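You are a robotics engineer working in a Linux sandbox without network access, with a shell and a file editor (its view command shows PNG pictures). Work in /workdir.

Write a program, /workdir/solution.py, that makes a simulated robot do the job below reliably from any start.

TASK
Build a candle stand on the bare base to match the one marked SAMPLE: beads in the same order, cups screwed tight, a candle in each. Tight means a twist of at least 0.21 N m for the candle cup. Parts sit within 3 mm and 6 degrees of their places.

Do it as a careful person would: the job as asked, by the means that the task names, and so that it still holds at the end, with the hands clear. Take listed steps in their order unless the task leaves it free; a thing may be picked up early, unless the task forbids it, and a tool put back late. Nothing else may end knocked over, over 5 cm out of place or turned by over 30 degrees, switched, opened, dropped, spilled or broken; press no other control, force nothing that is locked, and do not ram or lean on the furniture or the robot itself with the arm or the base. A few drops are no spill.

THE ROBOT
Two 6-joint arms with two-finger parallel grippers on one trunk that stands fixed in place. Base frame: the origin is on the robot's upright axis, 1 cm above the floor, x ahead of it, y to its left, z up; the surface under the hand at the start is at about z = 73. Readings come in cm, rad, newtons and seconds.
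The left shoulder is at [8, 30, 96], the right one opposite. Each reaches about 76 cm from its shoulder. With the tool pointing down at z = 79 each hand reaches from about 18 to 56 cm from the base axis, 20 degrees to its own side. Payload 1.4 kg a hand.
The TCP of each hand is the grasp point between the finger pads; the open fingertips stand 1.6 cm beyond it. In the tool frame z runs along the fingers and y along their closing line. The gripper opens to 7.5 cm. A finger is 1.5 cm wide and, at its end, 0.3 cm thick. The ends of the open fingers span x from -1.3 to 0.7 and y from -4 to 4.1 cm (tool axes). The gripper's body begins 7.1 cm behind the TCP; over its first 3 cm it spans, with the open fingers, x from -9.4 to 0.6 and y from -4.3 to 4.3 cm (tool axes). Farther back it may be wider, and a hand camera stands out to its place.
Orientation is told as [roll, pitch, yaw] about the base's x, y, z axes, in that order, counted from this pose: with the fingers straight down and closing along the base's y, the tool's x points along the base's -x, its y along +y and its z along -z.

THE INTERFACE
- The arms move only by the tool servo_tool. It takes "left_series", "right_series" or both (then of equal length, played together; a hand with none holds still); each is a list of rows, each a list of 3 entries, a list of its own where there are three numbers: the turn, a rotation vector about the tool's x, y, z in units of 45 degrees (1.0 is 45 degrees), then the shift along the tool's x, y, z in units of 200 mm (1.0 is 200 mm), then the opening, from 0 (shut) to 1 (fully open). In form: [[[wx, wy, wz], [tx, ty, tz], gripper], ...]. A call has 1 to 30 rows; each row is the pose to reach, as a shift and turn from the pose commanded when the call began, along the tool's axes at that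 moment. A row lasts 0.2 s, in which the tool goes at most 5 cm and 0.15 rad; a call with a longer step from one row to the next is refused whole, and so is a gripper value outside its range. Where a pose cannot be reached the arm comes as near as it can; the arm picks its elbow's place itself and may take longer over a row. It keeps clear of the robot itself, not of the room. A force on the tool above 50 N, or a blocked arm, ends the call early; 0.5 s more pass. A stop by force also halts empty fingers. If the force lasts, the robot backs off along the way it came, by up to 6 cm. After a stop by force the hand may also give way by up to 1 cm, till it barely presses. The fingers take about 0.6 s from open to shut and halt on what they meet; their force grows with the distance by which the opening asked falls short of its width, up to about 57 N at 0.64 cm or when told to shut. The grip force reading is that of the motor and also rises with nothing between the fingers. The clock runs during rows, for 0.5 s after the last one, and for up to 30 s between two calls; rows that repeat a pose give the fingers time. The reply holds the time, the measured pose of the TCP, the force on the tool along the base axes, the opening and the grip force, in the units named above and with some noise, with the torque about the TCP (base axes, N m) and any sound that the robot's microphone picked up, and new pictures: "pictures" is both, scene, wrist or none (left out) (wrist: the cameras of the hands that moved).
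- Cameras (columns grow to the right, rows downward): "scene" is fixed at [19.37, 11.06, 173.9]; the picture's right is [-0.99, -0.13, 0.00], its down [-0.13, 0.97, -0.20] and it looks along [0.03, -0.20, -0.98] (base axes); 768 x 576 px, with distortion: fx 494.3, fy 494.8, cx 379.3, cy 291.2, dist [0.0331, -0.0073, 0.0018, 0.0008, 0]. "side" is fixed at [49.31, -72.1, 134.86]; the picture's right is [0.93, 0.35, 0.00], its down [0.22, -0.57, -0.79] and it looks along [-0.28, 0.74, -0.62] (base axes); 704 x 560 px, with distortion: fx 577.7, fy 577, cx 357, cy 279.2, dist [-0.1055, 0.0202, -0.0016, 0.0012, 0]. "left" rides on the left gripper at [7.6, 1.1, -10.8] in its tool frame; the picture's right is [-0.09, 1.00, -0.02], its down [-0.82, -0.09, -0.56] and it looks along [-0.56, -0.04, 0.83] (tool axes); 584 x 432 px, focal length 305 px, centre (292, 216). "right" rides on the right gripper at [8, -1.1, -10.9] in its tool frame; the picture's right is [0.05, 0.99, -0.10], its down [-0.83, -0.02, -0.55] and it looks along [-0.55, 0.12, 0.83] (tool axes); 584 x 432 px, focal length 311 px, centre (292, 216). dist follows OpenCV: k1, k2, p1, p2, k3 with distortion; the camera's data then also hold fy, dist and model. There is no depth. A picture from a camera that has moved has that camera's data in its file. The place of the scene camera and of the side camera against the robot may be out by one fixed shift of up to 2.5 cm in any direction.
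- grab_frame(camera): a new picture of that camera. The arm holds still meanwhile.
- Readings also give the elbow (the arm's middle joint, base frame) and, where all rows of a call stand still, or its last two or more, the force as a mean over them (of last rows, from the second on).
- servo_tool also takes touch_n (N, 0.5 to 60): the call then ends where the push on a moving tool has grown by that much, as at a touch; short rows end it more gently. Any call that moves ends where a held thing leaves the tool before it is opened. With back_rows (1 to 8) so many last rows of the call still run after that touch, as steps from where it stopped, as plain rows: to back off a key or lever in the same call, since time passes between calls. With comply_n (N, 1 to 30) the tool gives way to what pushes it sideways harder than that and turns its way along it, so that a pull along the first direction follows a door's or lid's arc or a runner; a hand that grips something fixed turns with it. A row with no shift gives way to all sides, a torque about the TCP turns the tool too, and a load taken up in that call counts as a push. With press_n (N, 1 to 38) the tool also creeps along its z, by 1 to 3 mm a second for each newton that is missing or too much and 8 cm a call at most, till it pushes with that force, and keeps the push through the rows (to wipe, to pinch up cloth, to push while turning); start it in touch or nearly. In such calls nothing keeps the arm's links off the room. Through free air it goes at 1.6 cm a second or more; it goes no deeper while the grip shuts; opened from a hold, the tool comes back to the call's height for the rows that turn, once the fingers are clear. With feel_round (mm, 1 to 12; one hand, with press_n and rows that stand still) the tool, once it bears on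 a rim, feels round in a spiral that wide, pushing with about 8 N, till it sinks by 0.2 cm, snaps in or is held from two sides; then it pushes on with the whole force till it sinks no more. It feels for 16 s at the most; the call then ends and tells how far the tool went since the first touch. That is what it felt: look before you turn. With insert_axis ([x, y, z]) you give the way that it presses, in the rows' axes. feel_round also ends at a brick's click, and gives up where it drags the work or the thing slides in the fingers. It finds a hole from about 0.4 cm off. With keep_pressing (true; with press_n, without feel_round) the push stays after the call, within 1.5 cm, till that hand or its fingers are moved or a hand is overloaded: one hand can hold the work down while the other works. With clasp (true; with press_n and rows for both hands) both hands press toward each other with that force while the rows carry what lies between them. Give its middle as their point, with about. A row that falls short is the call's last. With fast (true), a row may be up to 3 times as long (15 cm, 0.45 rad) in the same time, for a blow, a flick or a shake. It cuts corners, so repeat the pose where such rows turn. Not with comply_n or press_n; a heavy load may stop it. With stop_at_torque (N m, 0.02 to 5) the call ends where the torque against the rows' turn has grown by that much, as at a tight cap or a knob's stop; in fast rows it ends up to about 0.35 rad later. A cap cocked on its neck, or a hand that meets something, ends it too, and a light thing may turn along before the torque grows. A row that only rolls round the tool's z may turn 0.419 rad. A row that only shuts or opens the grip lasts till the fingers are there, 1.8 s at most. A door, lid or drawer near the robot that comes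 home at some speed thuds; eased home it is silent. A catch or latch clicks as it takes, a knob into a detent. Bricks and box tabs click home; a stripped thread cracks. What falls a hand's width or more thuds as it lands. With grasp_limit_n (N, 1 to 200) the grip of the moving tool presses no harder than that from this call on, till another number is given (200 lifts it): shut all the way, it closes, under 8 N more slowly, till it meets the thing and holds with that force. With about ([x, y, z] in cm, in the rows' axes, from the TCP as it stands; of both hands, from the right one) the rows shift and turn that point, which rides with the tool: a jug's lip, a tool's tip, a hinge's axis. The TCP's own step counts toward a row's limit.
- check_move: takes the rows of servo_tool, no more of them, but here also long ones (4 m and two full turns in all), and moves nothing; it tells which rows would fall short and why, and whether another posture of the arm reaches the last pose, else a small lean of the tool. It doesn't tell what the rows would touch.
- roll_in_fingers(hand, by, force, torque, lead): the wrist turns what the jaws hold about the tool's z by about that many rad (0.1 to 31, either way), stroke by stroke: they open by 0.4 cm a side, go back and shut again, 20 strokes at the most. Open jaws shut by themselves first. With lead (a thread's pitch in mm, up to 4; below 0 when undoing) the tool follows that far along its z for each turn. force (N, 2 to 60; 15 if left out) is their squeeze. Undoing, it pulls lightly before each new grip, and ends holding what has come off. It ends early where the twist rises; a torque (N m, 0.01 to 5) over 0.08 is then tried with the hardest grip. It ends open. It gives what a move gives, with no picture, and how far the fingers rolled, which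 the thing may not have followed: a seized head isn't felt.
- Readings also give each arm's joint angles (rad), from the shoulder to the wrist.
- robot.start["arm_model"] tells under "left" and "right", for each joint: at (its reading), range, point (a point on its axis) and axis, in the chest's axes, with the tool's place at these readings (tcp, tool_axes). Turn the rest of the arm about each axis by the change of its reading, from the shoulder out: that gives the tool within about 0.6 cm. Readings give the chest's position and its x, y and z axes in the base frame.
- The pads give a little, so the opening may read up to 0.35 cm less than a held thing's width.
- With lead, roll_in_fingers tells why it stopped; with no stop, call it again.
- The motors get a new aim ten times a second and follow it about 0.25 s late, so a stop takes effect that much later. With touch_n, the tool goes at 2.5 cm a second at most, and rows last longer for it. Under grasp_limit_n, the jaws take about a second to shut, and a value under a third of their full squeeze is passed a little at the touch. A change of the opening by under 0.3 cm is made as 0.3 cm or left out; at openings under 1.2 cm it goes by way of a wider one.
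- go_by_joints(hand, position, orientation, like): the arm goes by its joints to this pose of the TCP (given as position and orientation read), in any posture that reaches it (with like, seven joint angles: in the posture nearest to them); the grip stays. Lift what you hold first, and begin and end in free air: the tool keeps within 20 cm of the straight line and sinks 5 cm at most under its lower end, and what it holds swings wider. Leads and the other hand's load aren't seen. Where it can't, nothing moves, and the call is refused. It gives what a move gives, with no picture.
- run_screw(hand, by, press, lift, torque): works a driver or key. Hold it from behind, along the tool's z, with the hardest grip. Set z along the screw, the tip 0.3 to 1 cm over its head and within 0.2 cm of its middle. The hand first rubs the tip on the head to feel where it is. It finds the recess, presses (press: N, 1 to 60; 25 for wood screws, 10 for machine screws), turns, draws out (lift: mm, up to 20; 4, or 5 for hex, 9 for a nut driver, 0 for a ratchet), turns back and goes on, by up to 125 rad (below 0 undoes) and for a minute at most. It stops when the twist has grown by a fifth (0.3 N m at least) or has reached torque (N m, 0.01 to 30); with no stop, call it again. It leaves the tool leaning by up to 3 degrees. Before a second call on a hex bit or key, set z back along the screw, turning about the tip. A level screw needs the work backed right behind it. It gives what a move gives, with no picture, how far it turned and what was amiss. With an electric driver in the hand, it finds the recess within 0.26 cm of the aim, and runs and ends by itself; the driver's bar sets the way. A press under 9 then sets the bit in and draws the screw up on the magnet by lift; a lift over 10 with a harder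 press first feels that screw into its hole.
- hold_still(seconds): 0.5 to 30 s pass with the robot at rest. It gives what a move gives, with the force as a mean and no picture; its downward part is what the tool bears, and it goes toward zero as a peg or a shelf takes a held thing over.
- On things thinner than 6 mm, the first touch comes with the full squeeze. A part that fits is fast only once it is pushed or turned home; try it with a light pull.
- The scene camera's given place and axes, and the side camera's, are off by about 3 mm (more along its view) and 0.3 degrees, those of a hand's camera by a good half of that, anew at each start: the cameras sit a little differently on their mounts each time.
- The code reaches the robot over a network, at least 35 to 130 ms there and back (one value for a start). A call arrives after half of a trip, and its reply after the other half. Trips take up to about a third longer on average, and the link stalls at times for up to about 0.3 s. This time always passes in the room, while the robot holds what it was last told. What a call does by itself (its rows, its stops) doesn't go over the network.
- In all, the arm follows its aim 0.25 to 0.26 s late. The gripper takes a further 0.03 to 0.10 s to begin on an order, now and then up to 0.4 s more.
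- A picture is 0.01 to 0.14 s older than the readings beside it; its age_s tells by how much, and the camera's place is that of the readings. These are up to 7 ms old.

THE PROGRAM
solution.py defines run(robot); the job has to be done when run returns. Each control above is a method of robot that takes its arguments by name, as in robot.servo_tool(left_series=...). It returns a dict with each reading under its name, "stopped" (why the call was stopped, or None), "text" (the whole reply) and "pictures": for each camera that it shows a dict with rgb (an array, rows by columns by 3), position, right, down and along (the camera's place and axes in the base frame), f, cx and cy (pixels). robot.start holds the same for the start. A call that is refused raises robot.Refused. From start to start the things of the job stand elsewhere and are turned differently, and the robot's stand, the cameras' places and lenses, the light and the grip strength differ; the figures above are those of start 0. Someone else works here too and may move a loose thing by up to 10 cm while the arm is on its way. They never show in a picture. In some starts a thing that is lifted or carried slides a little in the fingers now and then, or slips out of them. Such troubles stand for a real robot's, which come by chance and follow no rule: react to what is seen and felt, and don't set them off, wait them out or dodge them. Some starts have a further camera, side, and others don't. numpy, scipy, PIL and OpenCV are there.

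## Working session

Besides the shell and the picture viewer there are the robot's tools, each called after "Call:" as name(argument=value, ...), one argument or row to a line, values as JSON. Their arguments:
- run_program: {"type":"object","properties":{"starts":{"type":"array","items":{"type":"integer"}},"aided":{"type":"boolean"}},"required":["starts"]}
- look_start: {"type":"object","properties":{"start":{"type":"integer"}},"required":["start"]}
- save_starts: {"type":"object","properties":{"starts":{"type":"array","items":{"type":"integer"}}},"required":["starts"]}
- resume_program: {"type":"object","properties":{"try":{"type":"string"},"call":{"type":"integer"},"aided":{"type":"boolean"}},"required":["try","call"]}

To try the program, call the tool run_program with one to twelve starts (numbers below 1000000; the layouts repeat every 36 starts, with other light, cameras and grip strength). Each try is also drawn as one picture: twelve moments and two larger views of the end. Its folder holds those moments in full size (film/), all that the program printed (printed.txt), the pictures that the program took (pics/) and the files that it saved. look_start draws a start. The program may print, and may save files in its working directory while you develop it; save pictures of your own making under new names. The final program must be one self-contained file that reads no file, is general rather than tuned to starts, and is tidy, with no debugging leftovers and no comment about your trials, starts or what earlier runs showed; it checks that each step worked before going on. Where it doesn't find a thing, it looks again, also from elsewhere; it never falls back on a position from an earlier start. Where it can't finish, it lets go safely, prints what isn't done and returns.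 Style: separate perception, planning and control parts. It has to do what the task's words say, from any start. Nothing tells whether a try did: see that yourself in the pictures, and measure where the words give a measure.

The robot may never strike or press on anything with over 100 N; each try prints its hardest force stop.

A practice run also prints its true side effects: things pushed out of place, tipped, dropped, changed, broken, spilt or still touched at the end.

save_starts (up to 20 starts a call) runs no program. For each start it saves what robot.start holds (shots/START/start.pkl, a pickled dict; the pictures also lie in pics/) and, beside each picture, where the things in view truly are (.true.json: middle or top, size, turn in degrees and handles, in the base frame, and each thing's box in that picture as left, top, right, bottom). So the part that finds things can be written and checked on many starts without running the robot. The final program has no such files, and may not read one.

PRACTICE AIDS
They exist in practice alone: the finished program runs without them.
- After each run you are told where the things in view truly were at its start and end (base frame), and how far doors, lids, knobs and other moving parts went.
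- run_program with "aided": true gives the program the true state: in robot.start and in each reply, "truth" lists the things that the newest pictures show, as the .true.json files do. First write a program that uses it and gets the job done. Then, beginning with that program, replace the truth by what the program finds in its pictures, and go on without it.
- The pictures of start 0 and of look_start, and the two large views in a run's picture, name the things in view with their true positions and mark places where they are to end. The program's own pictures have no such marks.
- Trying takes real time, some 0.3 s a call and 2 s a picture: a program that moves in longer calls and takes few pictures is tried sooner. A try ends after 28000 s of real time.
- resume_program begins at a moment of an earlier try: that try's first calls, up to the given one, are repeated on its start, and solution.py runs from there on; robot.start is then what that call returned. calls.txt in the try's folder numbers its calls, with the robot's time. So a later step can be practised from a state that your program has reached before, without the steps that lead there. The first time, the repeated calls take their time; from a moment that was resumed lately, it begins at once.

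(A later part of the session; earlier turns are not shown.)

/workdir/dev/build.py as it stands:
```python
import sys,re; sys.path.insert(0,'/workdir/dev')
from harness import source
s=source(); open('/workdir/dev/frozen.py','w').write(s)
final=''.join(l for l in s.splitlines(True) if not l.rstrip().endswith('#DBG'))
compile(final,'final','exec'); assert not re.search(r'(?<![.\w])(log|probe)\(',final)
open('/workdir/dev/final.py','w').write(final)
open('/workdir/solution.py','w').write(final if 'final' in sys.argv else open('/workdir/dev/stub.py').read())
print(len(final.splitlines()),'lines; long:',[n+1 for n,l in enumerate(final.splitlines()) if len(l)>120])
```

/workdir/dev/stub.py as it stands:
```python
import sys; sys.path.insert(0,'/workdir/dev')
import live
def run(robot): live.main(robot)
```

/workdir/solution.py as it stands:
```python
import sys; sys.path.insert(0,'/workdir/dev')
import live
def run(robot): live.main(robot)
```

```bash
cd /workdir && cat src/a_geometry.py src/d1_calibration.py src/f_motion.py
```

```text
"""Builds a candle stand like the sample: threads the beads, screws on the cups, sets the candles.

The file has four parts: geometry, perception, planning and control. Lengths are in cm and
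angles in radians, in the robot's base frame unless a name says otherwise.
"""
import collections
import contextlib
import copy
import functools
import itertools
import re
from dataclasses import dataclass, replace

import cv2
import numpy as np
from scipy import ndimage
from scipy.cluster.hierarchy import fclusterdata
from scipy.spatial.distance import cdist
from scipy.spatial.transform import Rotation


class Setback(Exception):
    """A step did not work out."""


# ======================================================================================
# Geometry
# ======================================================================================

HANDS = ("left", "right")
UP = np.array([0.0, 0.0, 1.0])
TOOL_DOWN = np.diag([-1.0, 1.0, -1.0])
JOINTS = [0, 1, 3, 4, 5, 6]  # the readings hold an unused third joint
FULL_OPENING = 7.5
DEG = np.pi / 180


def norm(v):
    return np.linalg.norm(v, axis=-1)


def unit(v):
    v = np.asarray(v, float)
    return v / np.maximum(norm(v), 1e-12)[..., None]


def turn(vector):
    """Rotation matrix of a rotation vector."""
    return cv2.Rodrigues(np.asarray(vector, float))[0]


def turn_vector(matrix):
    return Rotation.from_matrix(matrix).as_rotvec()


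def wrap(angle, period=2 * np.pi):
    return (angle + period / 2) % period - period / 2


def heading(angle):
    """Level unit vector(s) at that angle from the base's x."""
    return np.stack([np.cos(angle), np.sin(angle), np.zeros_like(angle)], axis=-1)


def bearing(v):
    return np.arctan2(v[..., 1], v[..., 0])


def angle_about(axis, a, b):
    """Angle that turns a to b about the axis."""
    return np.arctan2(axis @ np.cross(a, b), a @ b - (a @ axis) * (b @ axis))


def attitude(yaw, lean=0.0, toward=None):
    """Tool axes with the fingers down at that yaw, then leant to point toward a bearing."""
    toward = yaw if toward is None else toward
    return turn(lean * heading(toward - np.pi / 2)) @ turn(yaw * UP) @ TOOL_DOWN


@dataclass
class Pose:
    """A frame: its axes are the columns of R, its origin is p."""
    R: np.ndarray
    p: np.ndarray

    def __matmul__(self, other):
        return Pose(self.R @ other.R, self.R @ other.p + self.p)

    def inverse(self):
        return Pose(self.R.T, -self.R.T @ self.p)

    def to_world(self, points):
        return np.asarray(points) @ self.R.T + self.p

    def to_local(self, points):
        return (np.asarray(points) - self.p) @ self.R

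    def shifted(self, shift):
        return Pose(self.R, self.p + shift)

    def toward(self, other, share):
        step = turn(share * turn_vector(other.R @ self.R.T))
        return Pose(step @ self.R, self.p + share * (other.p - self.p))

    def gap(self, other):
        """Distance and angle to another pose."""
        return norm(other.p - self.p), norm(turn_vector(other.R @ self.R.T))


class Chain:
    """Kinematics of one arm: a swivel, three pitch joints, a side joint and a roll."""

    LINK_MASSES = (1.4, 1.0, 0.45, 0.4, 0.6)  # kg, rough: only used to shape the sag
    STIFFNESS = np.array([80.0, 80.0, 80.0, 10.0, 10.0, 10.0])  # N m for each radian off the command

    def __init__(self, model, chest):
        self.at = np.array(model["at"])[JOINTS]
        self.limits = np.array(model["range"])[JOINTS]
        self.axes = unit(np.array(model["axis"])[JOINTS]) @ chest.R.T
        self.points = chest.to_world(np.array(model["point"])[JOINTS])
        axes = Rotation.from_matrix(np.array(model["tool_axes"]).T).as_matrix()
        self.tool = chest @ Pose(axes, np.array(model["tcp"]))
        self.shoulder = np.r_[self.points[0, :2], chest.p[2]]
        self.shelf = self.shoulder + [10.3, 0.0, -10.0]  # on the front edge of what the arms stand on
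        self.outward = np.cross(self.axes[1], UP)
        wrist = self.points[5] + self.axes[5] * (self.axes[5] @ (self.points[4] - self.points[5]))
        self.wrist_in_tool = self.tool.to_local(wrist)
        corners = np.array([*self.points[1:4], wrist]) - self.shoulder
        flat = corners @ UP + 1j * (corners @ self.outward)  # the arm's plane as complex numbers
        self.root, self.links = flat[0], np.diff(flat)

    def forward(self, q):
        """The tool's pose, and each joint's axis and a point on it."""
        moved = Pose(np.eye(3), np.zeros(3))
        axes, points = np.empty((6, 3)), np.empty((6, 3))
        for k in range(6):
            axes[k], points[k] = moved.R @ self.axes[k], moved.to_world(self.points[k])
            step = turn(self.axes[k] * (q[k] - self.at[k]))
            moved = moved @ Pose(step, self.points[k] - step @ self.points[k])
        return moved @ self.tool, axes, points

    def gravity_torques(self, q):
        tool, axes, points = self.forward(q)
        centres = np.array([(points[1] + points[2]) / 2, (points[2] + points[3]) / 2,
                            points[4], points[5], points[5] + 5 * tool.R[:, 2]])
        weights = -0.0981 * np.outer(self.LINK_MASSES, UP)
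        moments = np.cross(centres[None] - points[:, None], weights[None])
        return np.triu(np.einsum("jlk,jk->jl", moments, axes), -1).sum(axis=1)

    def give(self, q):
        """How far the joints' commands must lead them for the tool to press straight down with 1 N."""
        tool, axes, points = self.forward(q)
        return np.sum(axes * np.cross(UP, tool.p - points), axis=1) / 100 / self.STIFFNESS

    def inverse(self, pose):
        """Joint angles for a pose with the elbow up, and the reach that is left over."""
        wrist = pose.to_world(self.wrist_in_tool) - self.shoulder
        outward = unit(wrist * [1, 1, 0])
        last = pose.R[:, 2] @ UP + 1j * (pose.R[:, 2] @ outward)
        last *= abs(self.links[2]) / max(abs(last), 1e-9)
        span = wrist @ UP + 1j * (wrist @ outward) - last - self.root
        upper, fore = abs(self.links[0]), abs(self.links[1])
        cosine = (upper ** 2 + abs(span) ** 2 - fore ** 2) / (2 * upper * abs(span))
        first = upper * span / abs(span) * np.exp(-1j * np.arccos(np.clip(cosine, -1, 1)))
        pitches = np.angle(np.array([first, span - first, last]) / self.links)
        swivel = angle_about(self.axes[0], self.outward, outward)
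        carried = turn(swivel * self.axes[0]) @ turn(pitches[2] * self.axes[1])
        rest = carried.T @ pose.R @ self.tool.R.T
        side = angle_about(self.axes[4], self.axes[5], rest @ self.axes[5])
        rest = turn(-side * self.axes[4]) @ rest
        roll = angle_about(self.axes[5], self.axes[4], rest @ self.axes[4])
        change = np.r_[swivel, np.diff(pitches, prepend=0.0), side, roll]
        middle = self.limits.mean(axis=1)
        return middle + wrap(self.at + change - middle), upper + fore - abs(span)

    def within_limits(self, q, margin):
        return np.clip(q, self.limits[:, 0] + margin, self.limits[:, 1] - margin)

    def reaches(self, pose, slack=0.5, margin=0.04):
        q, left_over = self.inverse(pose)
        return bool(left_over > slack and np.all(q == self.within_limits(q, margin)))
@dataclass(eq=False)
class Spot:
    """Where a thing stands on the table for as long as it isn't moved."""
    xy: np.ndarray
    yaw: float = 0.0


@dataclass
class Sighting:
    """Points of a thing, and where one picture shows them along normals scaled by 1 / error."""
    spot: Spot
    points: np.ndarray
    pixels: np.ndarray
    normals: np.ndarray


class Calibration:
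    """Adjusts the arms' errors, the table's height, the things' size and their spots together.

    An arm's errors come in sixes. Its joints are off by a fixed angle, by sag for each N m, with
    their travel and its square, and as the elbow straightens. Then there are the camera's seat on
    its bracket (beyond what the fingers show of it) and the shoulder's seat on the trunk.
    Each picture adds some play in the joints.
    """

    JOINT_SPREADS = DEG * np.array([[0.7, 1.5, 1.2, 2.5, 2.0, 2.5], [0.01, 0.2, 0.3, 1.5, 2.0, 2.0],
                                    [0.35, 0.85, 0.85, 0.85, 0.35, 0.25], [0.01, 0.4, 0.4, 0.4, 0.01, 0.01],
                                    [0.01, 1.0, 1.0, 1.0, 0.01, 0.01]])
    ERROR_SPREADS = np.r_[JOINT_SPREADS.ravel(), [0.25 * DEG] * 3, [0.05] * 3,
                          0.4 * DEG, 1.2 * DEG, 0.3 * DEG, 0.9, 0.4, 0.6]
    PLAY = np.array([0.15, 0.08, 0.08, 0.1, 0.12, 0.12]) * DEG

    def __init__(self, chains, table):
        self.chains = chains
        self.errors = {hand: np.zeros_like(self.ERROR_SPREADS) for hand in HANDS}
        self.camera_shifts = {hand: np.zeros(3) for hand in HANDS}
        self.table, self.scale = table, 1.0
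        self.expected_scale, self.scale_spread = 1.0, 0.04
        self.sightings, self.play = {}, {}

    def frame(self, spot):
        return Pose(turn(spot.yaw * UP), np.r_[spot.xy, self.table])

    def _arm(self, hand, told, q, play):
        chain, errors = self.chains[hand], self.errors[hand]
        travel, straightness = q - chain.at, np.full(6, 1 / max(q[2], 0.35) - 0.7)
        causes = np.array([np.ones(6), chain.gravity_torques(q), travel, travel ** 2, straightness])
        bent, axes, points = chain.forward(q + np.sum(errors[:30].reshape(5, 6) * causes, axis=0) + play)
        seat = turn(errors[36:39])
        seat = Pose(seat, errors[39:] + chain.shoulder - seat @ chain.shoulder)
        return seat @ bent @ chain.forward(q)[0].inverse() @ told, axes, points, causes

    def true_pose(self, hand, told):
        """Where the tool is when the motors tell this pose."""
        return self._arm(hand, told, self.chains[hand].inverse(told)[0], 0.0)[0]

    def told_pose(self, hand, true):
        """What the motors tell when the tool is at this pose."""
        told = true
        for _ in range(3):
            told = told @ self.true_pose(hand, told).inverse() @ true
        return told

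    def camera_on(self, tool, view):
        """Where a view's camera truly is when its hand truly is at that pose."""
        errors = self.errors[view.hand]
        return tool @ view.mount.shifted(self.camera_shifts[view.hand]) @ Pose(turn(errors[30:33]), errors[33:36])

    def aim(self, view):
        """Corrects a view's pose. Returns how the camera turns and shifts with each error."""
        tool, axes, points, causes = self._arm(view.hand, view.tool, view.joints, self.play.get(view, 0.0))
        view.true_tool, view.pose = tool, self.camera_on(tool, view)
        joints = np.hstack([axes, np.cross(axes, view.pose.p - points)]).T
        lever = np.cross(np.eye(3), view.pose.p - self.chains[view.hand].shoulder).T
        return np.hstack([*(joints * cause for cause in causes), np.kron(np.eye(2), view.pose.R),
                          np.block([[np.eye(3), np.zeros((3, 3))], [lever, np.eye(3)]])])

    def keep_scale(self):
        self.expected_scale, self.scale_spread = self.scale, 0.0003

    def note(self, view, sighting):
        others = [s for s in self.sightings.get(view, []) if s.spot is not sighting.spot]
        self.sightings[view] = others + [sighting]

    def forget(self, view):
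        self.sightings.pop(view, None)
        self.play.pop(view, None)

    def note_point(self, view, spot, point, pixel, error=0.4):
        self.note(view, Sighting(spot, np.array([point] * 2), np.array([pixel] * 2), np.eye(2) / error))

    def _linearise(self, view, sighting, trusted):
        """A sighting's misfits, and their slopes by the camera's pose and by the world's values."""
        frame = self.frame(sighting.spot)
        arms = self.scale * sighting.points @ frame.R.T
        local = view.pose.to_local(frame.p + arms)
        misfit = np.sum((view.project(frame.p + arms) - sighting.pixels) * sighting.normals, axis=1)
        depth = -np.sum(sighting.normals * local[:, :2], axis=1) / local[:, 2]
        slope = (np.c_[sighting.normals, depth] * view.focal / local[:, 2:]) @ view.pose.R.T
        weight = 1 if trusted else 1 / np.sqrt(1 + np.mean(misfit ** 2) / np.mean(norm(sighting.normals) ** 2))
        camera = np.c_[np.cross(slope, frame.p + arms - view.pose.p), -slope]
        world = np.c_[slope[:, 2], np.sum(slope * arms, 1) / self.scale, slope[:, :2], np.cross(arms, slope)[:, 2]]
        return weight * misfit, weight * camera, weight * world

    def adjust(self, rounds=2, trusted=None):
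        """Gauss-Newton steps over all sightings, with each picture's play eliminated first.

        Sightings that fit badly count less, but for those of a trusted view in the first round.
        """
        spots = list(dict.fromkeys(s.spot for seen in self.sightings.values() for s in seen))
        spreads = np.r_[3.0, self.scale_spread, self.ERROR_SPREADS, self.ERROR_SPREADS, [10.0] * 3 * len(spots)]
        sizes = [len(self.ERROR_SPREADS)] * len(HANDS) + [3] * len(spots)
        columns = dict(zip([*HANDS, *spots], np.split(np.arange(2, len(spreads)), np.cumsum(sizes))))
        for count in range(rounds):
            values = np.r_[0.0, self.scale - self.expected_scale, self.errors["left"], self.errors["right"],
                           [0.0] * 3 * len(spots)]
            normal, pull, eliminated = np.diag(spreads ** -2.0), values / spreads ** 2, []
            for view, seen in self.sightings.items():
                by_errors, blocks = self.aim(view), []
                for sighting in seen:
                    misfit, camera, world = self._linearise(view, sighting, view is trusted and not count)
                    rows = np.zeros((len(misfit), len(spreads)))
                    rows[:, columns[view.hand]] = camera @ by_errors
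                    rows[:, np.r_[0, 1, columns[sighting.spot]]] = world
                    blocks.append((misfit, rows, camera @ by_errors[:, :6]))
                misfit, rows, by_play = (np.concatenate(block) for block in zip(*blocks))
                misfit = misfit - by_play @ self.play.get(view, np.zeros(6))
                absorb = np.linalg.solve(by_play.T @ by_play + np.diag(self.PLAY ** -2), by_play.T)
                kept = rows - by_play @ (absorb @ rows)
                normal, pull = normal + kept.T @ rows, pull + kept.T @ misfit
                eliminated.append((view, absorb @ misfit, absorb @ rows))
            step = -np.linalg.solve(normal, pull)
            self.table, self.scale = self.table + step[0], self.scale + step[1]
            for hand in HANDS:
                self.errors[hand] += step[columns[hand]]
            for spot in spots:
                spot.xy, spot.yaw = spot.xy + step[columns[spot][:2]], spot.yaw + step[columns[spot][2]]
            for view, offset, slopes in eliminated:
                self.play[view] = -offset - slopes @ step
        for view in self.sightings:
            self.aim(view)
# ======================================================================================
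# Control
# ======================================================================================


class Body:
    """The robot's controls and its latest readings. Poses are as the motors tell them."""

    MOST_ROWS = 30
    SHORTFALL = re.compile(r"row (\d+): [^:]*short by ([\d.]+) cm and ([\d.]+) rad")

    def __init__(self, robot):
        self.robot = robot
        self.reading = dict(robot.start)
        chest = Pose(np.array(self.reading["chest axes"]).T, np.array(self.reading["chest position"]))
        self.chains = {hand: Chain(robot.start["arm_model"][hand], chest) for hand in HANDS}
        self.command = {hand: self.pose(hand) for hand in HANDS}
        self.opening = {hand: self.width(hand) for hand in HANDS}
        self.mounts = {hand: self.pose(hand).inverse() @ camera_pose(robot.start["pictures"][hand])
                       for hand in HANDS}

    def pose(self, hand):
        axes = Rotation.from_euler("xyz", self.reading[f"{hand}_orientation"]).as_matrix()
        return Pose(axes @ TOOL_DOWN, np.array(self.reading[f"{hand}_position"], float))

    def joints(self, hand):
        return np.array(self.reading[f"{hand}_joint angles"])[JOINTS]

    def width(self, hand):
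        return self.reading[f"{hand}_grip_width"]

    def push(self, hand):
        """Upward force on the tool."""
        return self.reading[f"{hand}_force"][2]

    def twist(self, hand):
        """Torque on the tool about the vertical."""
        return self.reading[f"{hand}_wrist_torque"][2]

    def follow(self, hand, poses, opening=None, **options):
        """Commands one pose each 0.2 s. Returns why the robot stopped early, or None."""
        if opening is not None:
            self.opening[hand] = opening
        jaws = float(np.clip(self.opening[hand] / FULL_OPENING, 0, 1))
        for first in range(0, len(poses), self.MOST_ROWS):
            batch = poses[first:first + self.MOST_ROWS]
            steps = [self.command[hand].inverse() @ pose for pose in batch]
            rows = [[(turn_vector(step.R) / (45 * DEG)).tolist(), (step.p / 20).tolist(), jaws]
                    for step in steps]
            reply = self.robot.servo_tool(**{f"{hand}_series": rows}, **options)
            self.reading.update(reply)
            if reply["stopped"]:
                self.command[hand] = self.pose(hand)
                return reply["stopped"]
            if shortfalls := self.SHORTFALL.findall(reply["text"]):
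                row, *short = map(float, shortfalls[-1])
                asked, reached = batch[int(row) - 1], self.pose(hand)
                shares = np.minimum(short / np.maximum(asked.gap(reached), 1e-6), 1)
                self.command[hand] = Pose(asked.toward(reached, shares[1]).R, asked.toward(reached, shares[0]).p)
                return "it fell short"
            self.command[hand] = batch[-1]
        return None

    def go_by_joints(self, hand, pose):
        angles = Rotation.from_matrix(pose.R @ TOOL_DOWN).as_euler("xyz")
        like = np.insert(self.chains[hand].inverse(pose)[0], 2, 0.0)
        reply = self.robot.go_by_joints(hand=hand, position=pose.p.tolist(), orientation=angles.tolist(),
                                        like=like.tolist())
        self.reading.update(reply)
        self.command[hand] = self.pose(hand) if reply["stopped"] else pose

    def picture(self, hand):
        return self.robot.grab_frame(camera=hand)["pictures"][hand]
```

```bash
cd /workdir && cat src/g_arm.py
```

```text
class Arm:
    """One arm's moves and looks, in true poses."""

    WIND_UP = np.array([0.02, 0.0, 0.0, 0.0, 0.03, 0.03])  # joint turns that take up the friction one way

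    def __init__(self, body, planner):
        self.body, self.planner = body, planner
        self.hand, self.scene, self.chain = planner.hand, planner.scene, planner.chain
        self.load = None
        self.lag = np.zeros(6)  # how far the joints come to rest off their command
        self.play = Pose(np.eye(3), np.zeros(3))  # how far the last view stood off the calibration
        self.last_look = body.pose(self.hand)
        self.idle_twists = [0.1]  # what the wrist reads while it turns a cup that runs freely

    @property
    def pose(self):
        return self.play @ self.scene.calibration.true_pose(self.hand, self.body.pose(self.hand))

    @property
    def width(self):
        return self.body.width(self.hand)

    def told(self, pose):
        return self.planner.told(self.play.inverse() @ pose)

    def aim(self, pose, wind_up=0.0, press=0.0):
        """The command that brings the tool to rest at this pose, or presses it down there (N)."""
        told = self.told(pose)
        q = self.chain.inverse(told)[0]
        led = q - self.lag + wind_up * self.WIND_UP
        if press:
            led = self.chain.within_limits(led + press * self.chain.give(q), 0.03)
        return self.planner.drawn_in(self.chain.forward(led)[0] @ self.chain.forward(q)[0].inverse() @ told, 0.1, 0.015)

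    def command(self, aims, step=3.0, spin=0.14, **options):
        """Goes straight from one command to the next. Returns why the robot stopped, or None."""
        rows = []
        for start, end in itertools.pairwise([self.body.command[self.hand], *aims]):
            distance, angle = start.gap(end)
            count = int(max(distance / step, angle / spin)) + 1
            rows += [start.toward(end, (k + 1) / count) for k in range(count)]
        return self.body.follow(self.hand, rows, **options)

    def move(self, poses, **options):
        stopped = self.command([self.aim(pose) for pose in poses], **options)
        if stopped:
            raise Setback(f"the {self.hand} arm stopped: {stopped}")

    def set_jaws(self, opening, squeeze=200):
        self.command([self.body.command[self.hand]] * 2, opening=opening, grasp_limit_n=squeeze)

    def travel(self, goal, opening=None):
        """Goes up, across and down to the goal, clear of everything on the table."""
        over_start, over_goal = self.planner.route(self.pose, goal, max(opening or 0, self.width), self.load)
        self.move([over_start, over_start, *self.planner.swing(over_start, over_goal), over_goal, goal],
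                  step=3.8, opening=opening)

    def learn_lag(self, goal, gain):
        miss = self.chain.inverse(self.body.pose(self.hand))[0] - self.chain.inverse(self.told(goal))[0]
        self.lag = np.clip(self.lag + gain * miss, -0.12, 0.12)

    def settle(self, goal, tolerance, tries=4, may_touch=False):
        """Comes down on the goal, always the same way, till the fingertips rest within tolerance.

        Where they may touch something, they aren't pressed much harder for staying too high.
        """
        above = goal.shifted(1.8 * UP)
        for attempt in range(tries):
            stopped = self.command([self.aim(above), self.aim(above, 1), self.aim(above, 1), self.aim(above),
                                    self.aim(goal)], step=1.0)
            if stopped:
                raise Setback(f"the {self.hand} arm stopped: {stopped}")
            miss = self.pose.to_world(2 * UP) - goal.to_world(2 * UP)
            if norm(miss) > 3.5:
                raise Setback(f"the {self.hand} hand doesn't get to its place")
            self.learn_lag(goal.shifted(may_touch * max(miss[2] - 0.12, 0) * UP), 0.5 if attempt else 0.7)
            log('    settle', miss, self.lag / DEG)  #DBG
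            if norm(miss * [1, 1, 0.5]) < tolerance:
                break

    def snap(self):
        view = View(self.body.picture(self.hand), self.hand, self.body.mounts[self.hand], self.body.joints(self.hand))
        view.true_tool, view.pose = self.pose, self.scene.calibration.camera_on(self.pose, view)
        return view

    def look(self, base_shift=0.0, pivot=None):
        """Takes a view into the scene. Returns it, and how well each known thing showed."""
        view = self.snap()
        distance, angle = view.tool.gap(self.last_look)
        if self.load and self.load.kind in SHAPES:
            self.track_load(view)
        self.hide_hand(view)
        scores = self.scene.update(view, distance > 4 or angle > 15 * DEG, base_shift, pivot)
        self.last_look = view.tool
        self.play = view.true_tool @ self.scene.calibration.true_pose(self.hand, view.tool).inverse()
        probe('look', self, view, scores)  #DBG
        return view, scores

    def hide_hand(self, view):
        view.cover_shelf(self.chain.shelf)
        view.cover_fingers(self.width)
        if self.load:
            hull = 1.06 * load_balls(self.load.kind, self.scene.scale)[:, :3]
            view.cover((view.true_tool @ self.load.pose).to_world(hull))

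    def track_load(self, view):
        """Notes where the part in the hand sits, if it has slid or swung between the fingers."""
        load = self.load
        (slid, slide), (swung, swing) = (match_held(view, SHAPES[load.kind], load.pose, self.scene.scale, freely)
                                         for freely in (False, True))
        if swing.score > max(0.36, slide.score + 0.15) and (slide.score < 0.25 or swung.gap(load.pose)[1] > 5 * DEG):
            log('  SWUNG', swung.p - load.pose.p, turn_vector(swung.R @ load.pose.R.T) / DEG, swing.score)  #DBG
            load.pose = swung
        elif slide.score > 0.27 and norm(slid.p - load.pose.p) > 0.15:
            log('  SLID', slid.p - load.pose.p, '%.2f' % slide.score)  #DBG
            load.pose = slid

    def holds(self, kind):
        """Whether the shut fingers stand as far apart as such a thing is wide."""
        if kind == "base":
            return 0.12 < self.width < 0.8
        return -0.5 < self.width - 2 * self.scene.scale * SHAPES[kind].radius < 0.25

    def shows(self, target):
        """Looks whether the target is at its spot. The parts round it have to be at theirs."""
        scene, (view, scores) = self.scene, self.look()
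        for part in scene.parts:
            foot = scene.foot(part.spot)
            missing = part is not target and scores[part] is not None and scores[part] < 0.16 and part.score > 0.4
            if missing and norm(view.pose.p - foot) < 32 and not part.lying:
                if in_plain_sight(view.pose.p, foot, part.shape.height, scene.posts([part])):
                    raise Setback(f"a {part.kind} is not where it was")
        return (scores[target] or 0) > 0.28

    def shows_from_afar(self, target):
        self.travel(self.planner.outlook(target.spot.xy), FULL_OPENING)
        return self.shows(target)

    def pick(self, part, grasp):
        """Takes a part off the table and notes how it sits between the fingers."""
        scene, opening = self.scene, opening_for(part.kind, self.scene.scale)
        reach = grasp.p - scene.foot(part.spot)
        hover = self.planner.hover(grasp, 9.0 - reach[2])
        self.travel(hover, opening)
        if not self.shows(part):
            if not self.shows_from_afar(part):
                raise Setback(f"the {part.kind} is not where it was")
            self.travel(hover, opening)
        for rise, tolerance in ((0.8, 0.25), (0.0, 0.18), (0.0, 0.15)):
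            self.settle(Pose(grasp.R, scene.foot(part.spot) + reach + rise * UP), tolerance, 3, may_touch=not rise)
            self.shows(part)
            if norm(self.pose.p - scene.foot(part.spot) - reach) < 0.22:
                break
        self.set_jaws(0.0, SQUEEZES[part.kind])
        scene.parts.remove(part)
        log('  width %.2f' % self.width)  #DBG
        if not self.holds(part.kind) or norm(self.pose.p - scene.foot(part.spot) - reach) > 1.1:
            raise Setback(f"the fingers missed the {part.kind}")
        self.command([self.body.command[self.hand].shifted(0.6 * grasp.R[2, 2] ** 3 * UP)])
        view = self.snap()
        foot, match = match_standing(view, part.shape, scene.foot(part.spot), scene.scale, 0.4)
        if match.score < 0.25 and part.kind in BEAD_TINTS and not part.lying and grasp.R[2, 2] < -0.99:
            raise Setback(f"the {part.kind} doesn't stand upright")
        if match.score > 0.33:
            part.spot = Spot(foot[:2], part.spot.yaw)
        rise = (foot[2] - scene.table) * (match.score > 0.33)
        self.load = Load(part.kind, self.pose.inverse() @ scene.pose_of(part).shifted(rise * UP))
        probe('look', self, view, {})  #DBG
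        log('  held', self.load.pose.p, '%.2f' % match.score)  #DBG

    def let_go(self, rise):
        """Opens the fingers and draws them straight up."""
        here = self.pose
        self.set_jaws(self.width + 1.9)
        self.load = None
        self.move([here.shifted(rise * UP)], step=1.5)

    def withdraw(self, height):
        """Rises clear of the work. Keeps hold of a loose part, and lets go of anything else."""
        if self.load and not self.holds(self.load.kind):
            self.load = None
        if self.load and self.load.kind == "base":
            self.command([self.aim(self.pose.shifted((self.scene.table - (self.pose @ self.load.pose).p[2]) * UP))], 0.5)
            self.load, self.lag = None, np.zeros(6)
        if not self.load and self.body.opening[self.hand] < self.width - 0.1:
            self.command([self.aim(self.pose)])
            self.set_jaws(self.width + 1.9)
        way = [self.pose.shifted(rise * UP) for rise in np.arange(0, max(height - self.pose.p[2], 0) + 1, 1.9)]
        if self.command([self.aim(pose) for pose in way], 2.0):
            upright = Pose(attitude(self.planner.azimuth(self.pose.p)), way[-1].p)
            self.body.go_by_joints(self.hand, self.planner.drawn_in(upright, 2.0))
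        self.lag = np.zeros(6)

    def go_to_rest(self):
        """Swings out of the way, from high above the table."""
        if self.command([self.aim(pose) for pose in self.planner.swing(self.pose, self.planner.rest)], step=3.8):
            self.body.go_by_joints(self.hand, self.planner.rest)

    def put(self, place, lying=False):
        """Sets the part in the hand down on the table."""
        scene, kind = self.scene, self.load.kind

        def load():
            return self.load.laid(scene.scale) if lying else self.load

        def placing():
            if pose := self.planner.placing(load(), place, opening_for(kind, scene.scale), scene.posts()):
                return pose.shifted((scene.table - place[2]) * UP)
            raise Setback(f"there is no room to put the {kind} down")

        self.travel(placing().shifted(4 * UP))
        self.look()
        pose = placing()
        self.settle(pose.shifted(0.4 * UP), 0.25, 2)
        self.move([pose.shifted(-0.12 * UP)], step=0.3)
        rest = self.pose @ load().pose
        part = Part(kind, Spot(rest.p[:2], bearing(rest.R[:, 0])), lying)
        self.let_go(4.0)
        scene.parts.append(part)
        if not (self.shows(part) or self.shows_from_afar(part)):
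            raise Setback(f"the {kind} doesn't stand where it was put")

    def move_base(self, grasp, site):
        """Carries the base by its middle rod to the site."""
        scene = self.scene
        hold = scene.calibration.frame(scene.base).inverse() @ grasp
        self.travel(self.planner.hover(grasp, 5.0), opening_for("base", 1))
        for tolerance in (0.25, 0.15):
            if (self.look()[1][scene.base] or 0) < 0.35:
                raise Setback("the base is not where it was")
            self.settle(scene.calibration.frame(scene.base) @ hold, tolerance, 3)
        self.set_jaws(0.0)
        log('  width %.2f' % self.width)  #DBG
        if not 0.12 < self.width < 0.8:
            raise Setback("the fingers missed the rod")
        start, end = (scene.calibration.frame(spot) @ hold for spot in (scene.base, site))
        scene.base, self.load, unloaded = None, Load("base", hold.inverse()), self.lag
        for _ in range(7):
            self.move([start.shifted(2 * UP)], step=1.0)
            self.learn_lag(start.shifted(2 * UP), 0.9)
            log('    lift', self.pose.p - start.p, self.lag / DEG)  #DBG
            if self.pose.p[2] > start.p[2] + 1.2:
                break
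        self.travel(end.shifted(2.5 * UP))
        self.learn_lag(end.shifted(2.5 * UP), 0.9)
        log('    there', self.pose.p - end.p, self.lag / DEG)  #DBG
        self.move([end], step=0.5)
        self.lag = unloaded
        self.move([end], step=0.5)
        log('    down', self.pose.p - end.p)  #DBG
        frame = self.pose @ self.load.pose
        self.let_go(5.5)
        scene.base = Spot(frame.p[:2], bearing(frame.R[:, 0]))
        self.travel(self.planner.outlook(site.xy), FULL_OPENING)
        if (self.look(1.5)[1][scene.base] or 0) < 0.3:
            raise Setback("the base doesn't stand where it was put")


class Wrench:
    """A hand that has hold of a cup on its rod. It presses the cup down and turns it clockwise.

    The press lets the table's friction keep the base from turning along.
    """

    # twists in N m beyond the wrist's own friction; the task's measure is 0.21, the rest is reserve
    SEATED, TIGHT, AMPLE = 0.11, 0.255, 0.34

    def __init__(self, arm, axis, sweep):
        self.arm, self.start, self.axis, self.sweep = arm, arm.pose, axis, sweep
        self.angle = self.depth = self.force = 0.0

    def _aim(self, angle):
        swing = turn(-angle * UP)
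        return self.arm.aim(Pose(swing, self.axis - swing @ self.axis - self.depth * UP) @ self.start, press=self.force)

    def bear_down(self, force, depth=0.0):
        """Commands that force, with the hand that far below where it took hold."""
        self.force, self.depth = force, depth
        self.arm.command([self._aim(self.angle)], step=1.2, spin=0.06)

    def press(self, force):
        for _ in range(4):
            missing = force - self.arm.body.push(self.arm.hand)
            if abs(missing) < 2.5:
                break
            self.bear_down(np.clip(self.force + missing, 0, force + 8))
        probe('cup', 'press', self)  #DBG

    def turn_to(self, angle, **options):
        """Returns whether the turn was stopped on the way."""
        angles = np.linspace(self.angle, angle, min(int((angle - self.angle) / 0.11) + 2, Body.MOST_ROWS + 1))
        stopped = self.arm.command([self._aim(each) for each in angles[1:]], **options)
        turned = angle_about(UP, self.arm.pose.R[:, 0], self.start.R[:, 0])
        self.angle = wrap(turned - np.pi / 2) + np.pi / 2 if stopped else angle
        probe('cup', 'stop' if stopped else 'turn', self)  #DBG
        if stopped:
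            self.bear_down(self.force, self.depth)
        return bool(stopped)

    def has_caught(self):
        """Turns the cup into its thread and tries with a light pull whether it holds."""
        self.bear_down(0.0, 1.0)
        self.turn_to(self.sweep, stop_at_torque=0.25)
        low = self.arm.pose.p[2]
        self.bear_down(0.0, self.start.p[2] - low - 1.1)
        log('  pull %.2f' % (self.arm.pose.p[2] - low))  #DBG
        return self.arm.pose.p[2] - low < 0.4

    def run_down(self):
        """Turns the cup on through the sweep. Returns the twist that it took once seated, or 0."""
        for torque in (0.14, 0.17, 0.2):
            self.press(18)
            if not self.turn_to(self.sweep, stop_at_torque=torque):
                self.arm.idle_twists.append(self.arm.body.twist(self.arm.hand))
            if self.sweep - self.angle < 32 * DEG:
                break
            if (twist := self.pull_tight()) > self.SEATED:
                return twist
        return 0.0

    def pull_tight(self):
        """Turns on in small steps under a firm press, till the twist is ample or the base gives way."""
        friction, twists, best = np.median(self.arm.idle_twists), [0.0], 0.0
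        self.press(30)
        for count in range(7):
            self.turn_to(self.angle + 3.5 * DEG)
            twists.append(self.arm.body.twist(self.arm.hand) - friction)
            best = max(best, np.mean(twists[-2:]))
            if best > self.AMPLE or (count > 2 and best < self.SEATED):
                break
        log('  twist %.2f friction %.2f' % (best, friction))  #DBG
        return best


class Builder:
    """The work on the stand, done by one arm with the fingers straight down."""

    # where, in steps beside the aim, a part is tried in turn
    TRIES = ((0, 0), (0, 0), (1, 0), (-1, 0), (0, 1), (0, -1), (2, 0), (-2, 0), (1, 1), (-1, 1), (1, -1), (-1, -1))

    def __init__(self, arm):
        self.arm, self.scene, self.planner = arm, arm.scene, arm.planner

    def sight_base(self, shift=0.4, pivot=None):
        view, scores = self.arm.look(shift, pivot)
        if (scores[self.scene.base] or 0) < 0.27:
            raise Setback("the base is not where it was")
        return view

    def over(self, load, point, yaw, height):
        """The tool's pose that has the load's foot that high over a point of the stand."""
        return self.planner.placings(load, self.scene.on_stand(self.scene.base, point) + height * UP, [yaw])[yaw]

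    def stroke(self, load, rod):
        """The yaw at which a turn of a cup begins, and the angle that it can sweep."""
        ends = self.planner.stroke_range(load, rod)
        if ends is None:
            raise Setback("there is no room to turn the cup")
        return ends[0], (ends[0] - ends[1]) * DEG

    def insert(self, mouth, yaw, least_depth, accept=lambda: True):
        """Brings the part in the hand onto a rod's tip, or into a cup."""
        arm, scene, load = self.arm, self.scene, self.arm.load

        def offset():
            return self.over(load, mouth, yaw, 0).R.T @ ((arm.pose @ load.pose).p - scene.on_stand(scene.base, mouth))

        def look():
            self.sight_base()
            if not arm.holds(load.kind):
                raise Setback(f"the {load.kind} has left the fingers")
            if load.pose.R[2, 2] > -np.cos(12 * DEG):
                raise Setback(f"the {load.kind} has swung in the fingers")

        arm.travel(self.over(load, mouth, yaw, 3.2))
        look()
        depths = []
        for steps in self.TRIES:
            aside = 0.13 * np.r_[steps, 0]
            for _ in range(3):
                goal = self.over(load, mouth, yaw, 0.45)
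                arm.settle(goal.shifted(goal.R @ aside), 0.07, 5)
                look()
                log('   poised', offset())  #DBG
                if norm((offset() - aside)[:2]) < 0.09:
                    break
            poised = arm.pose
            step_down = arm.aim(poised.shifted((offset()[2] - 0.85) * UP)) @ arm.aim(poised).inverse()
            arm.command([step_down @ arm.body.command[arm.hand]], step=0.35)
            before = offset()  #DBG
            look()
            log('  peck', load.kind, before, offset())  #DBG
            depths.append(offset()[2])
            if depths[-1] > min(least_depth, min(depths) + least_depth + 0.15) and accept():
                return
            arm.move([arm.pose.shifted(2 * UP), *self.planner.swing(arm.pose.shifted(2 * UP), poised.shifted(UP))], step=0.7)
        raise Setback(f"the {load.kind} doesn't go on")

    def stack(self, rod):
        """Leads the bead in the hand down the rod, or stands the candle in the rod's cup."""
        arm, scene, load = self.arm, self.scene, self.arm.load
        level, yaw = len(scene.stacks[rod]), self.planner.stacking_yaw(load, rod)
        mouth = mouth_of(rod, level)
        self.insert(mouth, yaw, 0.45)
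        way = scene.scale * (mouth - seat_of(rod, level))[2]
        way = min(way + (0.6 if load.kind == "candle" else -0.1), LONGEST_PASS)
        arm.move([self.over(load, mouth, yaw, -depth) for depth in np.linspace(0.85, way, int(way) + 1)[1:]], step=1.0)
        log('  lowered', arm.pose.p - self.over(load, mouth, yaw, -way).p)  #DBG
        arm.let_go(way + 2.5)

    def start_cup(self, rod):
        """Sets the cup in the hand on the rod and turns it till its thread has caught."""
        arm, mouth = self.arm, mouth_of(rod, ROD_BEADS[rod])
        yaw, sweep = self.stroke(arm.load, rod)
        self.insert(mouth, yaw, 0.12, lambda: Wrench(arm, self.scene.on_stand(self.scene.base, mouth), sweep).has_caught())
        arm.move([arm.pose])
        arm.let_go(3.5)

    def is_on(self, rod, kind):
        """Looks, from several sides if need be, whether a part of that kind tops the rod's stack."""
        arm, scene = self.arm, self.scene
        level = len(scene.stacks[rod])
        load = Load(kind, self.planner.grip_pose(kind, np.zeros(3), 0.0, 0.0).inverse())
        for yaw in (None, 30, -30):
            if yaw is not None:
                arm.travel(self.planner.drawn_in(self.over(load, mouth_of(rod, level), yaw, 5.0)))
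            score = scene.sight_stacked(self.sight_base(), rod, level, kind)
            log('  on %s %.2f' % (kind, score))  #DBG
            if score > 0.3:
                return True
        return False

    def tighten(self, rod):
        """Screws the rod's cup down, stroke by stroke, till it is tight."""
        arm, scene, seat = self.arm, self.scene, seat_of(rod, ROD_BEADS[rod])
        cup = Load("cup", self.planner.grip_pose("cup", np.zeros(3), 0.0, 0.0).inverse())
        yaw, sweep = self.stroke(cup, rod)
        arm.travel(self.over(cup, seat, yaw, 3.0), opening_for("cup", scene.scale))
        self.sight_base(1.0)
        slips = 0
        for _ in range(int(1800 * DEG / sweep) + 2):
            arm.settle(self.over(cup, seat, yaw, 0.1), 0.18, 2)
            arm.set_jaws(0.0)
            if not arm.holds("cup"):
                raise Setback("the fingers missed the cup")
            wrench = Wrench(arm, scene.on_stand(scene.base, seat), sweep)
            twist = wrench.run_down()
            wrench.angle -= 3 * DEG * (twist > 0)
            wrench.bear_down(0.0)
            if twist > Wrench.TIGHT:
                arm.let_go(4.0)
                return
            arm.set_jaws(opening_for("cup", scene.scale))
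            yaws = np.linspace(yaw - wrench.angle / DEG, yaw, 12)
            arm.move([self.over(cup, seat, each, 0.3) for each in yaws], spin=0.4, fast=True)
            self.sight_base(1.0, rod if twist else None)
            slips += twist > 0
            if slips > 1:
                raise Setback("the base turns along before the cup is tight")
        raise Setback("the cup doesn't come tight")
```

```bash
cd /workdir && cat src/h_job.py
```

```text
class Job:
    """Takes the steps that the stand still needs, and looks again after each setback."""

    # azimuth, distance from the shoulder, height, lean and yaw of each hand for the survey
    OUTLOOKS = ((50, 24, 98, 0, -100), (36, 31, 98, 5, 10), (-15, 21, 98, 0, 100), (-35, 33, 98, 0, 70),
                (-52, 26, 98, 0, 15), (-22, 24, 98, 0, -20), (9, 26, 98, 0, 0), (-18, 34, 98, 5, 5),
                (-48, 38, 98, 10, 0), (-32, 42, 98, 18, 10), (-28, 50, 101, 24, -45), (-2, 50, 101, 24, 0),
                (22, 44, 98, 15, -10), (13, 36, 98, 6, -10), (4, 32, 98, 0, -70))
    PATIENCE = 5  # setbacks without any progress
    MOST_STEPS = 70  # between two surveys

    def __init__(self, robot):
        self.body, self.troubles = Body(robot), (Setback, robot.Refused)
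        self.scene = Scene(self.body.chains, 74.0)
        self.planners = {hand: ArmPlanner(hand, self.scene, self.body.mounts[hand]) for hand in HANDS}
        self.arms = {hand: Arm(self.body, self.planners[hand]) for hand in HANDS}
        self.wanted = self.builder = self.active = None
        self.surveys = 0
        self.tight = set()  # rods whose cups are tight
        self.offered = None  # (rod, kind, surveys so far) of a part on its way to a rod, till it is seen there

    def use(self, hand):
        """The arm of that hand, once the other one is out of the way."""
        if self.active and self.active.hand != hand:
            self.active.travel(self.active.planner.rest)
        self.active = self.arms.get(hand)
        return self.active

    def loaded(self):
        """An arm that holds a part, or None."""
        return next((arm for arm in self.arms.values() if arm.load), None)

    def clear_hands(self):
        for arm in self.arms.values():
            arm.withdraw(97)
        for arm in self.arms.values():
            arm.go_to_rest()
        self.active = None

    def look_around(self):
        """Views of the whole table from both hands, from somewhat different places each time."""
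        self.clear_hands()
        views, change = [], (0, 1, -1)[self.surveys % 3]
        self.surveys += 1
        for arm in self.arms.values():
            for azimuth, distance, height, lean, yaw in self.OUTLOOKS:
                goal = arm.planner.polar(azimuth + 4 * change, distance, height, lean, yaw + 12 * change)
                arm.move(arm.planner.swing(arm.pose, goal), step=3.8, opening=None if arm.load else FULL_OPENING)
                views.append(arm.snap())
                arm.hide_hand(views[-1])
            arm.go_to_rest()
        return views

    def survey(self):
        scene, views = self.scene, self.look_around()
        if self.wanted is None:
            scene.calibrate(views)
            scene.survey(views)
            beads = scene.read_sample(views)
            if not all(itertools.chain(*beads)):
                raise Setback("the sample's beads couldn't all be seen")
            self.wanted = [stack + ["cup", "candle"] for stack in beads]
            scene.calibration.keep_scale()
        else:
            needed = [step for _, step in self.steps_left() if step in SHAPES]
            if self.loaded() and self.loaded().load.kind in needed:
                needed.remove(self.loaded().load.kind)
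            scene.survey(views, needed)
        probe('survey', self)  #DBG

    def put_aside(self, arm):
        """Stands a part that is still in the hand on a free place, to take it afresh."""
        scene, planner = self.scene, arm.planner
        near = Part(arm.load.kind, Spot(planner.polar(-10, 35, 0).p[:2]))
        for place in free_places(planner, planner, near)[:40]:
            if planner.placing(arm.load, place, opening_for(near.kind, scene.scale), scene.posts()):
                return self.use(arm.hand).put(place)
        raise Setback(f"there is no room to put the {near.kind} down")

    def fetch(self, part, planner, keep_off=None):
        plan = plan_fetch(self.planners, planner, part, keep_off)
        if plan is None:
            raise Setback(f"no hand can get at the {part.kind}")
        part.spot.yaw = plan.yaw
        log('FETCH', part.kind, part.lying, plan.lying, plan.hand, part.spot.xy, plan.place, 'lean %.0f' % (np.arccos(min(1, -plan.grasp.R[2, 2])) / DEG))  #DBG
        self.use(plan.hand).pick(part, plan.grasp)
        self.active.put(plan.place, plan.lying)

    def site_base(self):
        """Has the base stand where one arm can work on all of its rods."""
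        scene = self.scene
        for planner, site in base_sites(self.planners)[:30]:
            if site is scene.base:
                self.builder = Builder(self.arms[planner.hand])
                return
            if plan_base_move(self.planners, site):
                for part in [part for part in scene.parts if plate_distance(site, part.spot.xy) < 3.3]:
                    self.fetch(part, planner, site)
                hand, grasp = plan_base_move(self.planners, site)
                log('BASE', hand, scene.base, site, 'lean %.0f' % (np.arccos(min(1, -grasp.R[2, 2])) / DEG))  #DBG
                self.use(hand).move_base(grasp, site)
                return
        raise Setback("the base can't be brought within reach")

    def steps_left(self):
        """(rod, step) still to do: beads, cups, then candles, the middle rod last."""
        steps = []
        for rod in (0, 2, 1):
            kinds = self.wanted[rod][len(self.scene.stacks[rod]):]
            steps += [(rod, step) for step in kinds[:-1] + ["tighten"] * (rod not in self.tight) + kinds[-1:]]
        return sorted(steps, key=lambda step: (step[1] == "candle", step[1] in ("cup", "tighten")))

    def candidates(self, kind):
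        """The loose parts of a kind, the nearest first; faint ones only if they are needed."""
        needed = sum(step == kind for _, step in self.steps_left())
        parts = sorted((part for part in self.scene.parts if part.kind == kind), key=lambda part: -part.score)
        return sorted(parts[:needed] + [part for part in parts[needed:] if part.score > 0.5],
                      key=lambda part: self.builder.planner.distance(part.spot.xy))

    def add_part(self, rod, kind):
        """Sets a part on the rod, or brings one within the builder's reach."""
        planner, parts = self.builder.planner, self.candidates(kind)
        if not parts:
            raise Setback(f"no {kind} was found")
        for part in parts:
            if grasp := plan_grasp(planner, part):
                break
        else:
            return self.fetch(parts[0], planner)
        log('ADD', rod, kind, planner.hand, part.spot.xy, 't %.0f' % self.body.reading['t'])  #DBG
        self.use(planner.hand).pick(part, grasp)
        self.offered = rod, kind, self.surveys
        if kind == "cup":
            self.builder.start_cup(rod)
        else:
            self.builder.stack(rod)

    def check_offered(self):
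        rod, kind, surveys = self.offered
        self.use(self.builder.arm.hand)
        seen, self.offered = self.builder.is_on(rod, kind), None
        if seen:
            self.scene.stacks[rod].append(kind)
        elif surveys == self.surveys:
            raise Setback(f"the {kind} isn't on its rod")

    def tighten(self, rod):
        self.use(self.builder.arm.hand)
        self.builder.tighten(rod)
        self.tight.add(rod)
        self.builder.sight_base(1.0, rod)

    def take_step(self):
        """Does the next thing that is to be done. Returns False when there is none."""
        probe('step', self)  #DBG
        if self.loaded():
            self.offered = None
            self.put_aside(self.loaded())
        elif self.offered:
            self.check_offered()
        elif not self.builder:
            self.site_base()
        elif not self.steps_left():
            return False
        elif self.steps_left()[0][1] == "tighten":
            self.tighten(self.steps_left()[0][0])
        else:
            self.add_part(*self.steps_left()[0])
        return True

    def run(self):
        setbacks = collections.Counter()
        while max(setbacks.values(), default=0) < self.PATIENCE:
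            try:
                self.survey()
                if all(self.take_step() for _ in range(self.MOST_STEPS)):
                    raise Setback("the work makes no headway")
                break
            except self.troubles as setback:
                print(f"Looking again: {setback}.")
                log('SETBACK', setback)  #DBG
                setbacks[len(self.tight) + sum(map(len, self.scene.stacks))] += 1
        self.finish()

    def finish(self):
        """Leaves the hands empty and clear of the work, and tells what isn't done."""
        for _ in range(3):
            with contextlib.suppress(*self.troubles):
                self.clear_hands()
                if not self.loaded():
                    break
                self.put_aside(self.loaded())
        if self.wanted is None:
            print("Not done: nothing was built, as the base and the sample could not be made out.")
        elif self.steps_left():
            print("Not done: " + ", ".join(f"{step} (rod {rod + 1})" for rod, step in self.steps_left()) + ".")
        else:
            print("Done: the stand matches the sample.")
        log('LEFT', self.wanted and self.steps_left())  #DBG


def run(robot):
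    Job(robot).run()
```

```bash
cd /workdir && cat dev/resume.txt | tail -3; cat dev/live.py; python3 dev/build.py
```

```text
022_start18 197 survey
022_start16 180 survey
024_start4 880 survey
import sys; sys.path.insert(0,'/workdir/dev')
from harness import *
S=load('built.py')
from S import *
View.__getstate__=lambda s:{k:v for k,v in s.__dict__.items() if k not in('rgb','clear')}
def job_for(r):
    '''a fresh job, or the checkpoint named in /workdir/dev/resume.txt'''
    if not r.start['t']: return Job(r)
    run,n,*more=[l for l in open('/workdir/dev/resume.txt') if 'start%d '%startno() in l][-1].split(); j=pickle.load(open('/workdir/runs/%s/ck%s.pkl'%(run,n),'rb')); j.body.robot=r; r.n=int(n)
    j.troubles=(Setback,r.Refused)
    for p in j.planners.values(): p.rest=p.polar(30,24,99)
    if not more: j.survey=lambda:j.__dict__.pop('survey')
    return j
def main(robot,body=None):
    r=Rec(robot); vf=open('views.pkl','wb'); prev={}
    def probe(what,*a):
        if what=='look':
            arm,v,scores=a; sc=arm.scene
            low=['%s%s %.2f'%(p.kind[:3],np.round(p.spot.xy).astype(int),s) for p,s in scores.items() if p is not sc.base and s is not None and s<.3]
            b=scores.get(sc.base)
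            P('   look #%d'%r.n,'base',b if b is None else '%.2f'%b,'n',sum(s is not None for s in scores.values()),'play',v.true_tool.p-sc.calibration.true_pose(arm.hand,v.tool).p,'tb %.2f sc %.3f'%(sc.table,sc.scale),*low)
            pickle.dump(dict(n=r.n,hand=arm.hand,pose=v.pose,true_tool=v.true_tool,load=arm.load,table=sc.table,scale=sc.scale,base=sc.base,sample=sc.sample,stacks=sc.stacks,parts=sc.parts,fn=[f.name for f in traceback.extract_stack()[-5:-1]]),vf); vf.flush()
        if what=='cup':
            w=a[1]; h=w.arm.hand; T=r.last.get('truth') or []; T=T['things'] if isinstance(T,dict) else T
            c=min([t for t in T if 'cup' in t['name']],key=lambda t:norm(w.arm.pose.p-t['centre']),default=None); b=[t for t in T if 'bare' in t['name']]
            P('   cup #%d'%r.n,a[0],'%.0f d %.1f dz %.2f'%(w.angle/DEG,w.depth,w.arm.pose.p[2]-w.start.p[2]),r.last[h+'_force'],r.last[h+'_wrist_torque'][2],*(['T',c['centre'][2],c['yaw'],c['tilt']] if c else []),*([b[0]['centre'][:2],b[0]['yaw'],b[0]['tilt']] if b else []))
        if what=='step':
            j=a[0]; j.body.robot=None; j.troubles=None; rd=j.body.reading; j.body.reading={k:v for k,v in rd.items() if k!='pictures'}
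            pickle.dump(j,open('ck%d.pkl'%r.n,'wb')); j.body.robot=r; j.troubles=(Setback,r.Refused); P('step #%d'%r.n)
        if what=='survey':
            j=a[0]; sc=j.scene
            P('SURVEY #%d'%r.n,len(sc.parts),' '.join('%s%.2f'%(p.kind[:2],p.score)+(' <%d %s>'%(p.spot.yaw/DEG,p.spot.xy) if p.lying else '') for p in sc.parts),'/'.join(''.join((k or '?')[0] for k in w) for w in j.wanted),'tb %.2f sc %.3f'%(sc.table,sc.scale))
    S.probe=probe; t=time.time()
    try: (body or (lambda r:job_for(r).run()))(r)
    except Exception: P(traceback.format_exc()[-1500:])
    P('END calls %d t %.0f real %.0f'%(r.n,r.last['t'],time.time()-t))
2344 lines; long: [978, 1070, 1179, 1226, 1425, 1449, 1485, 1882, 2084, 2102]
```

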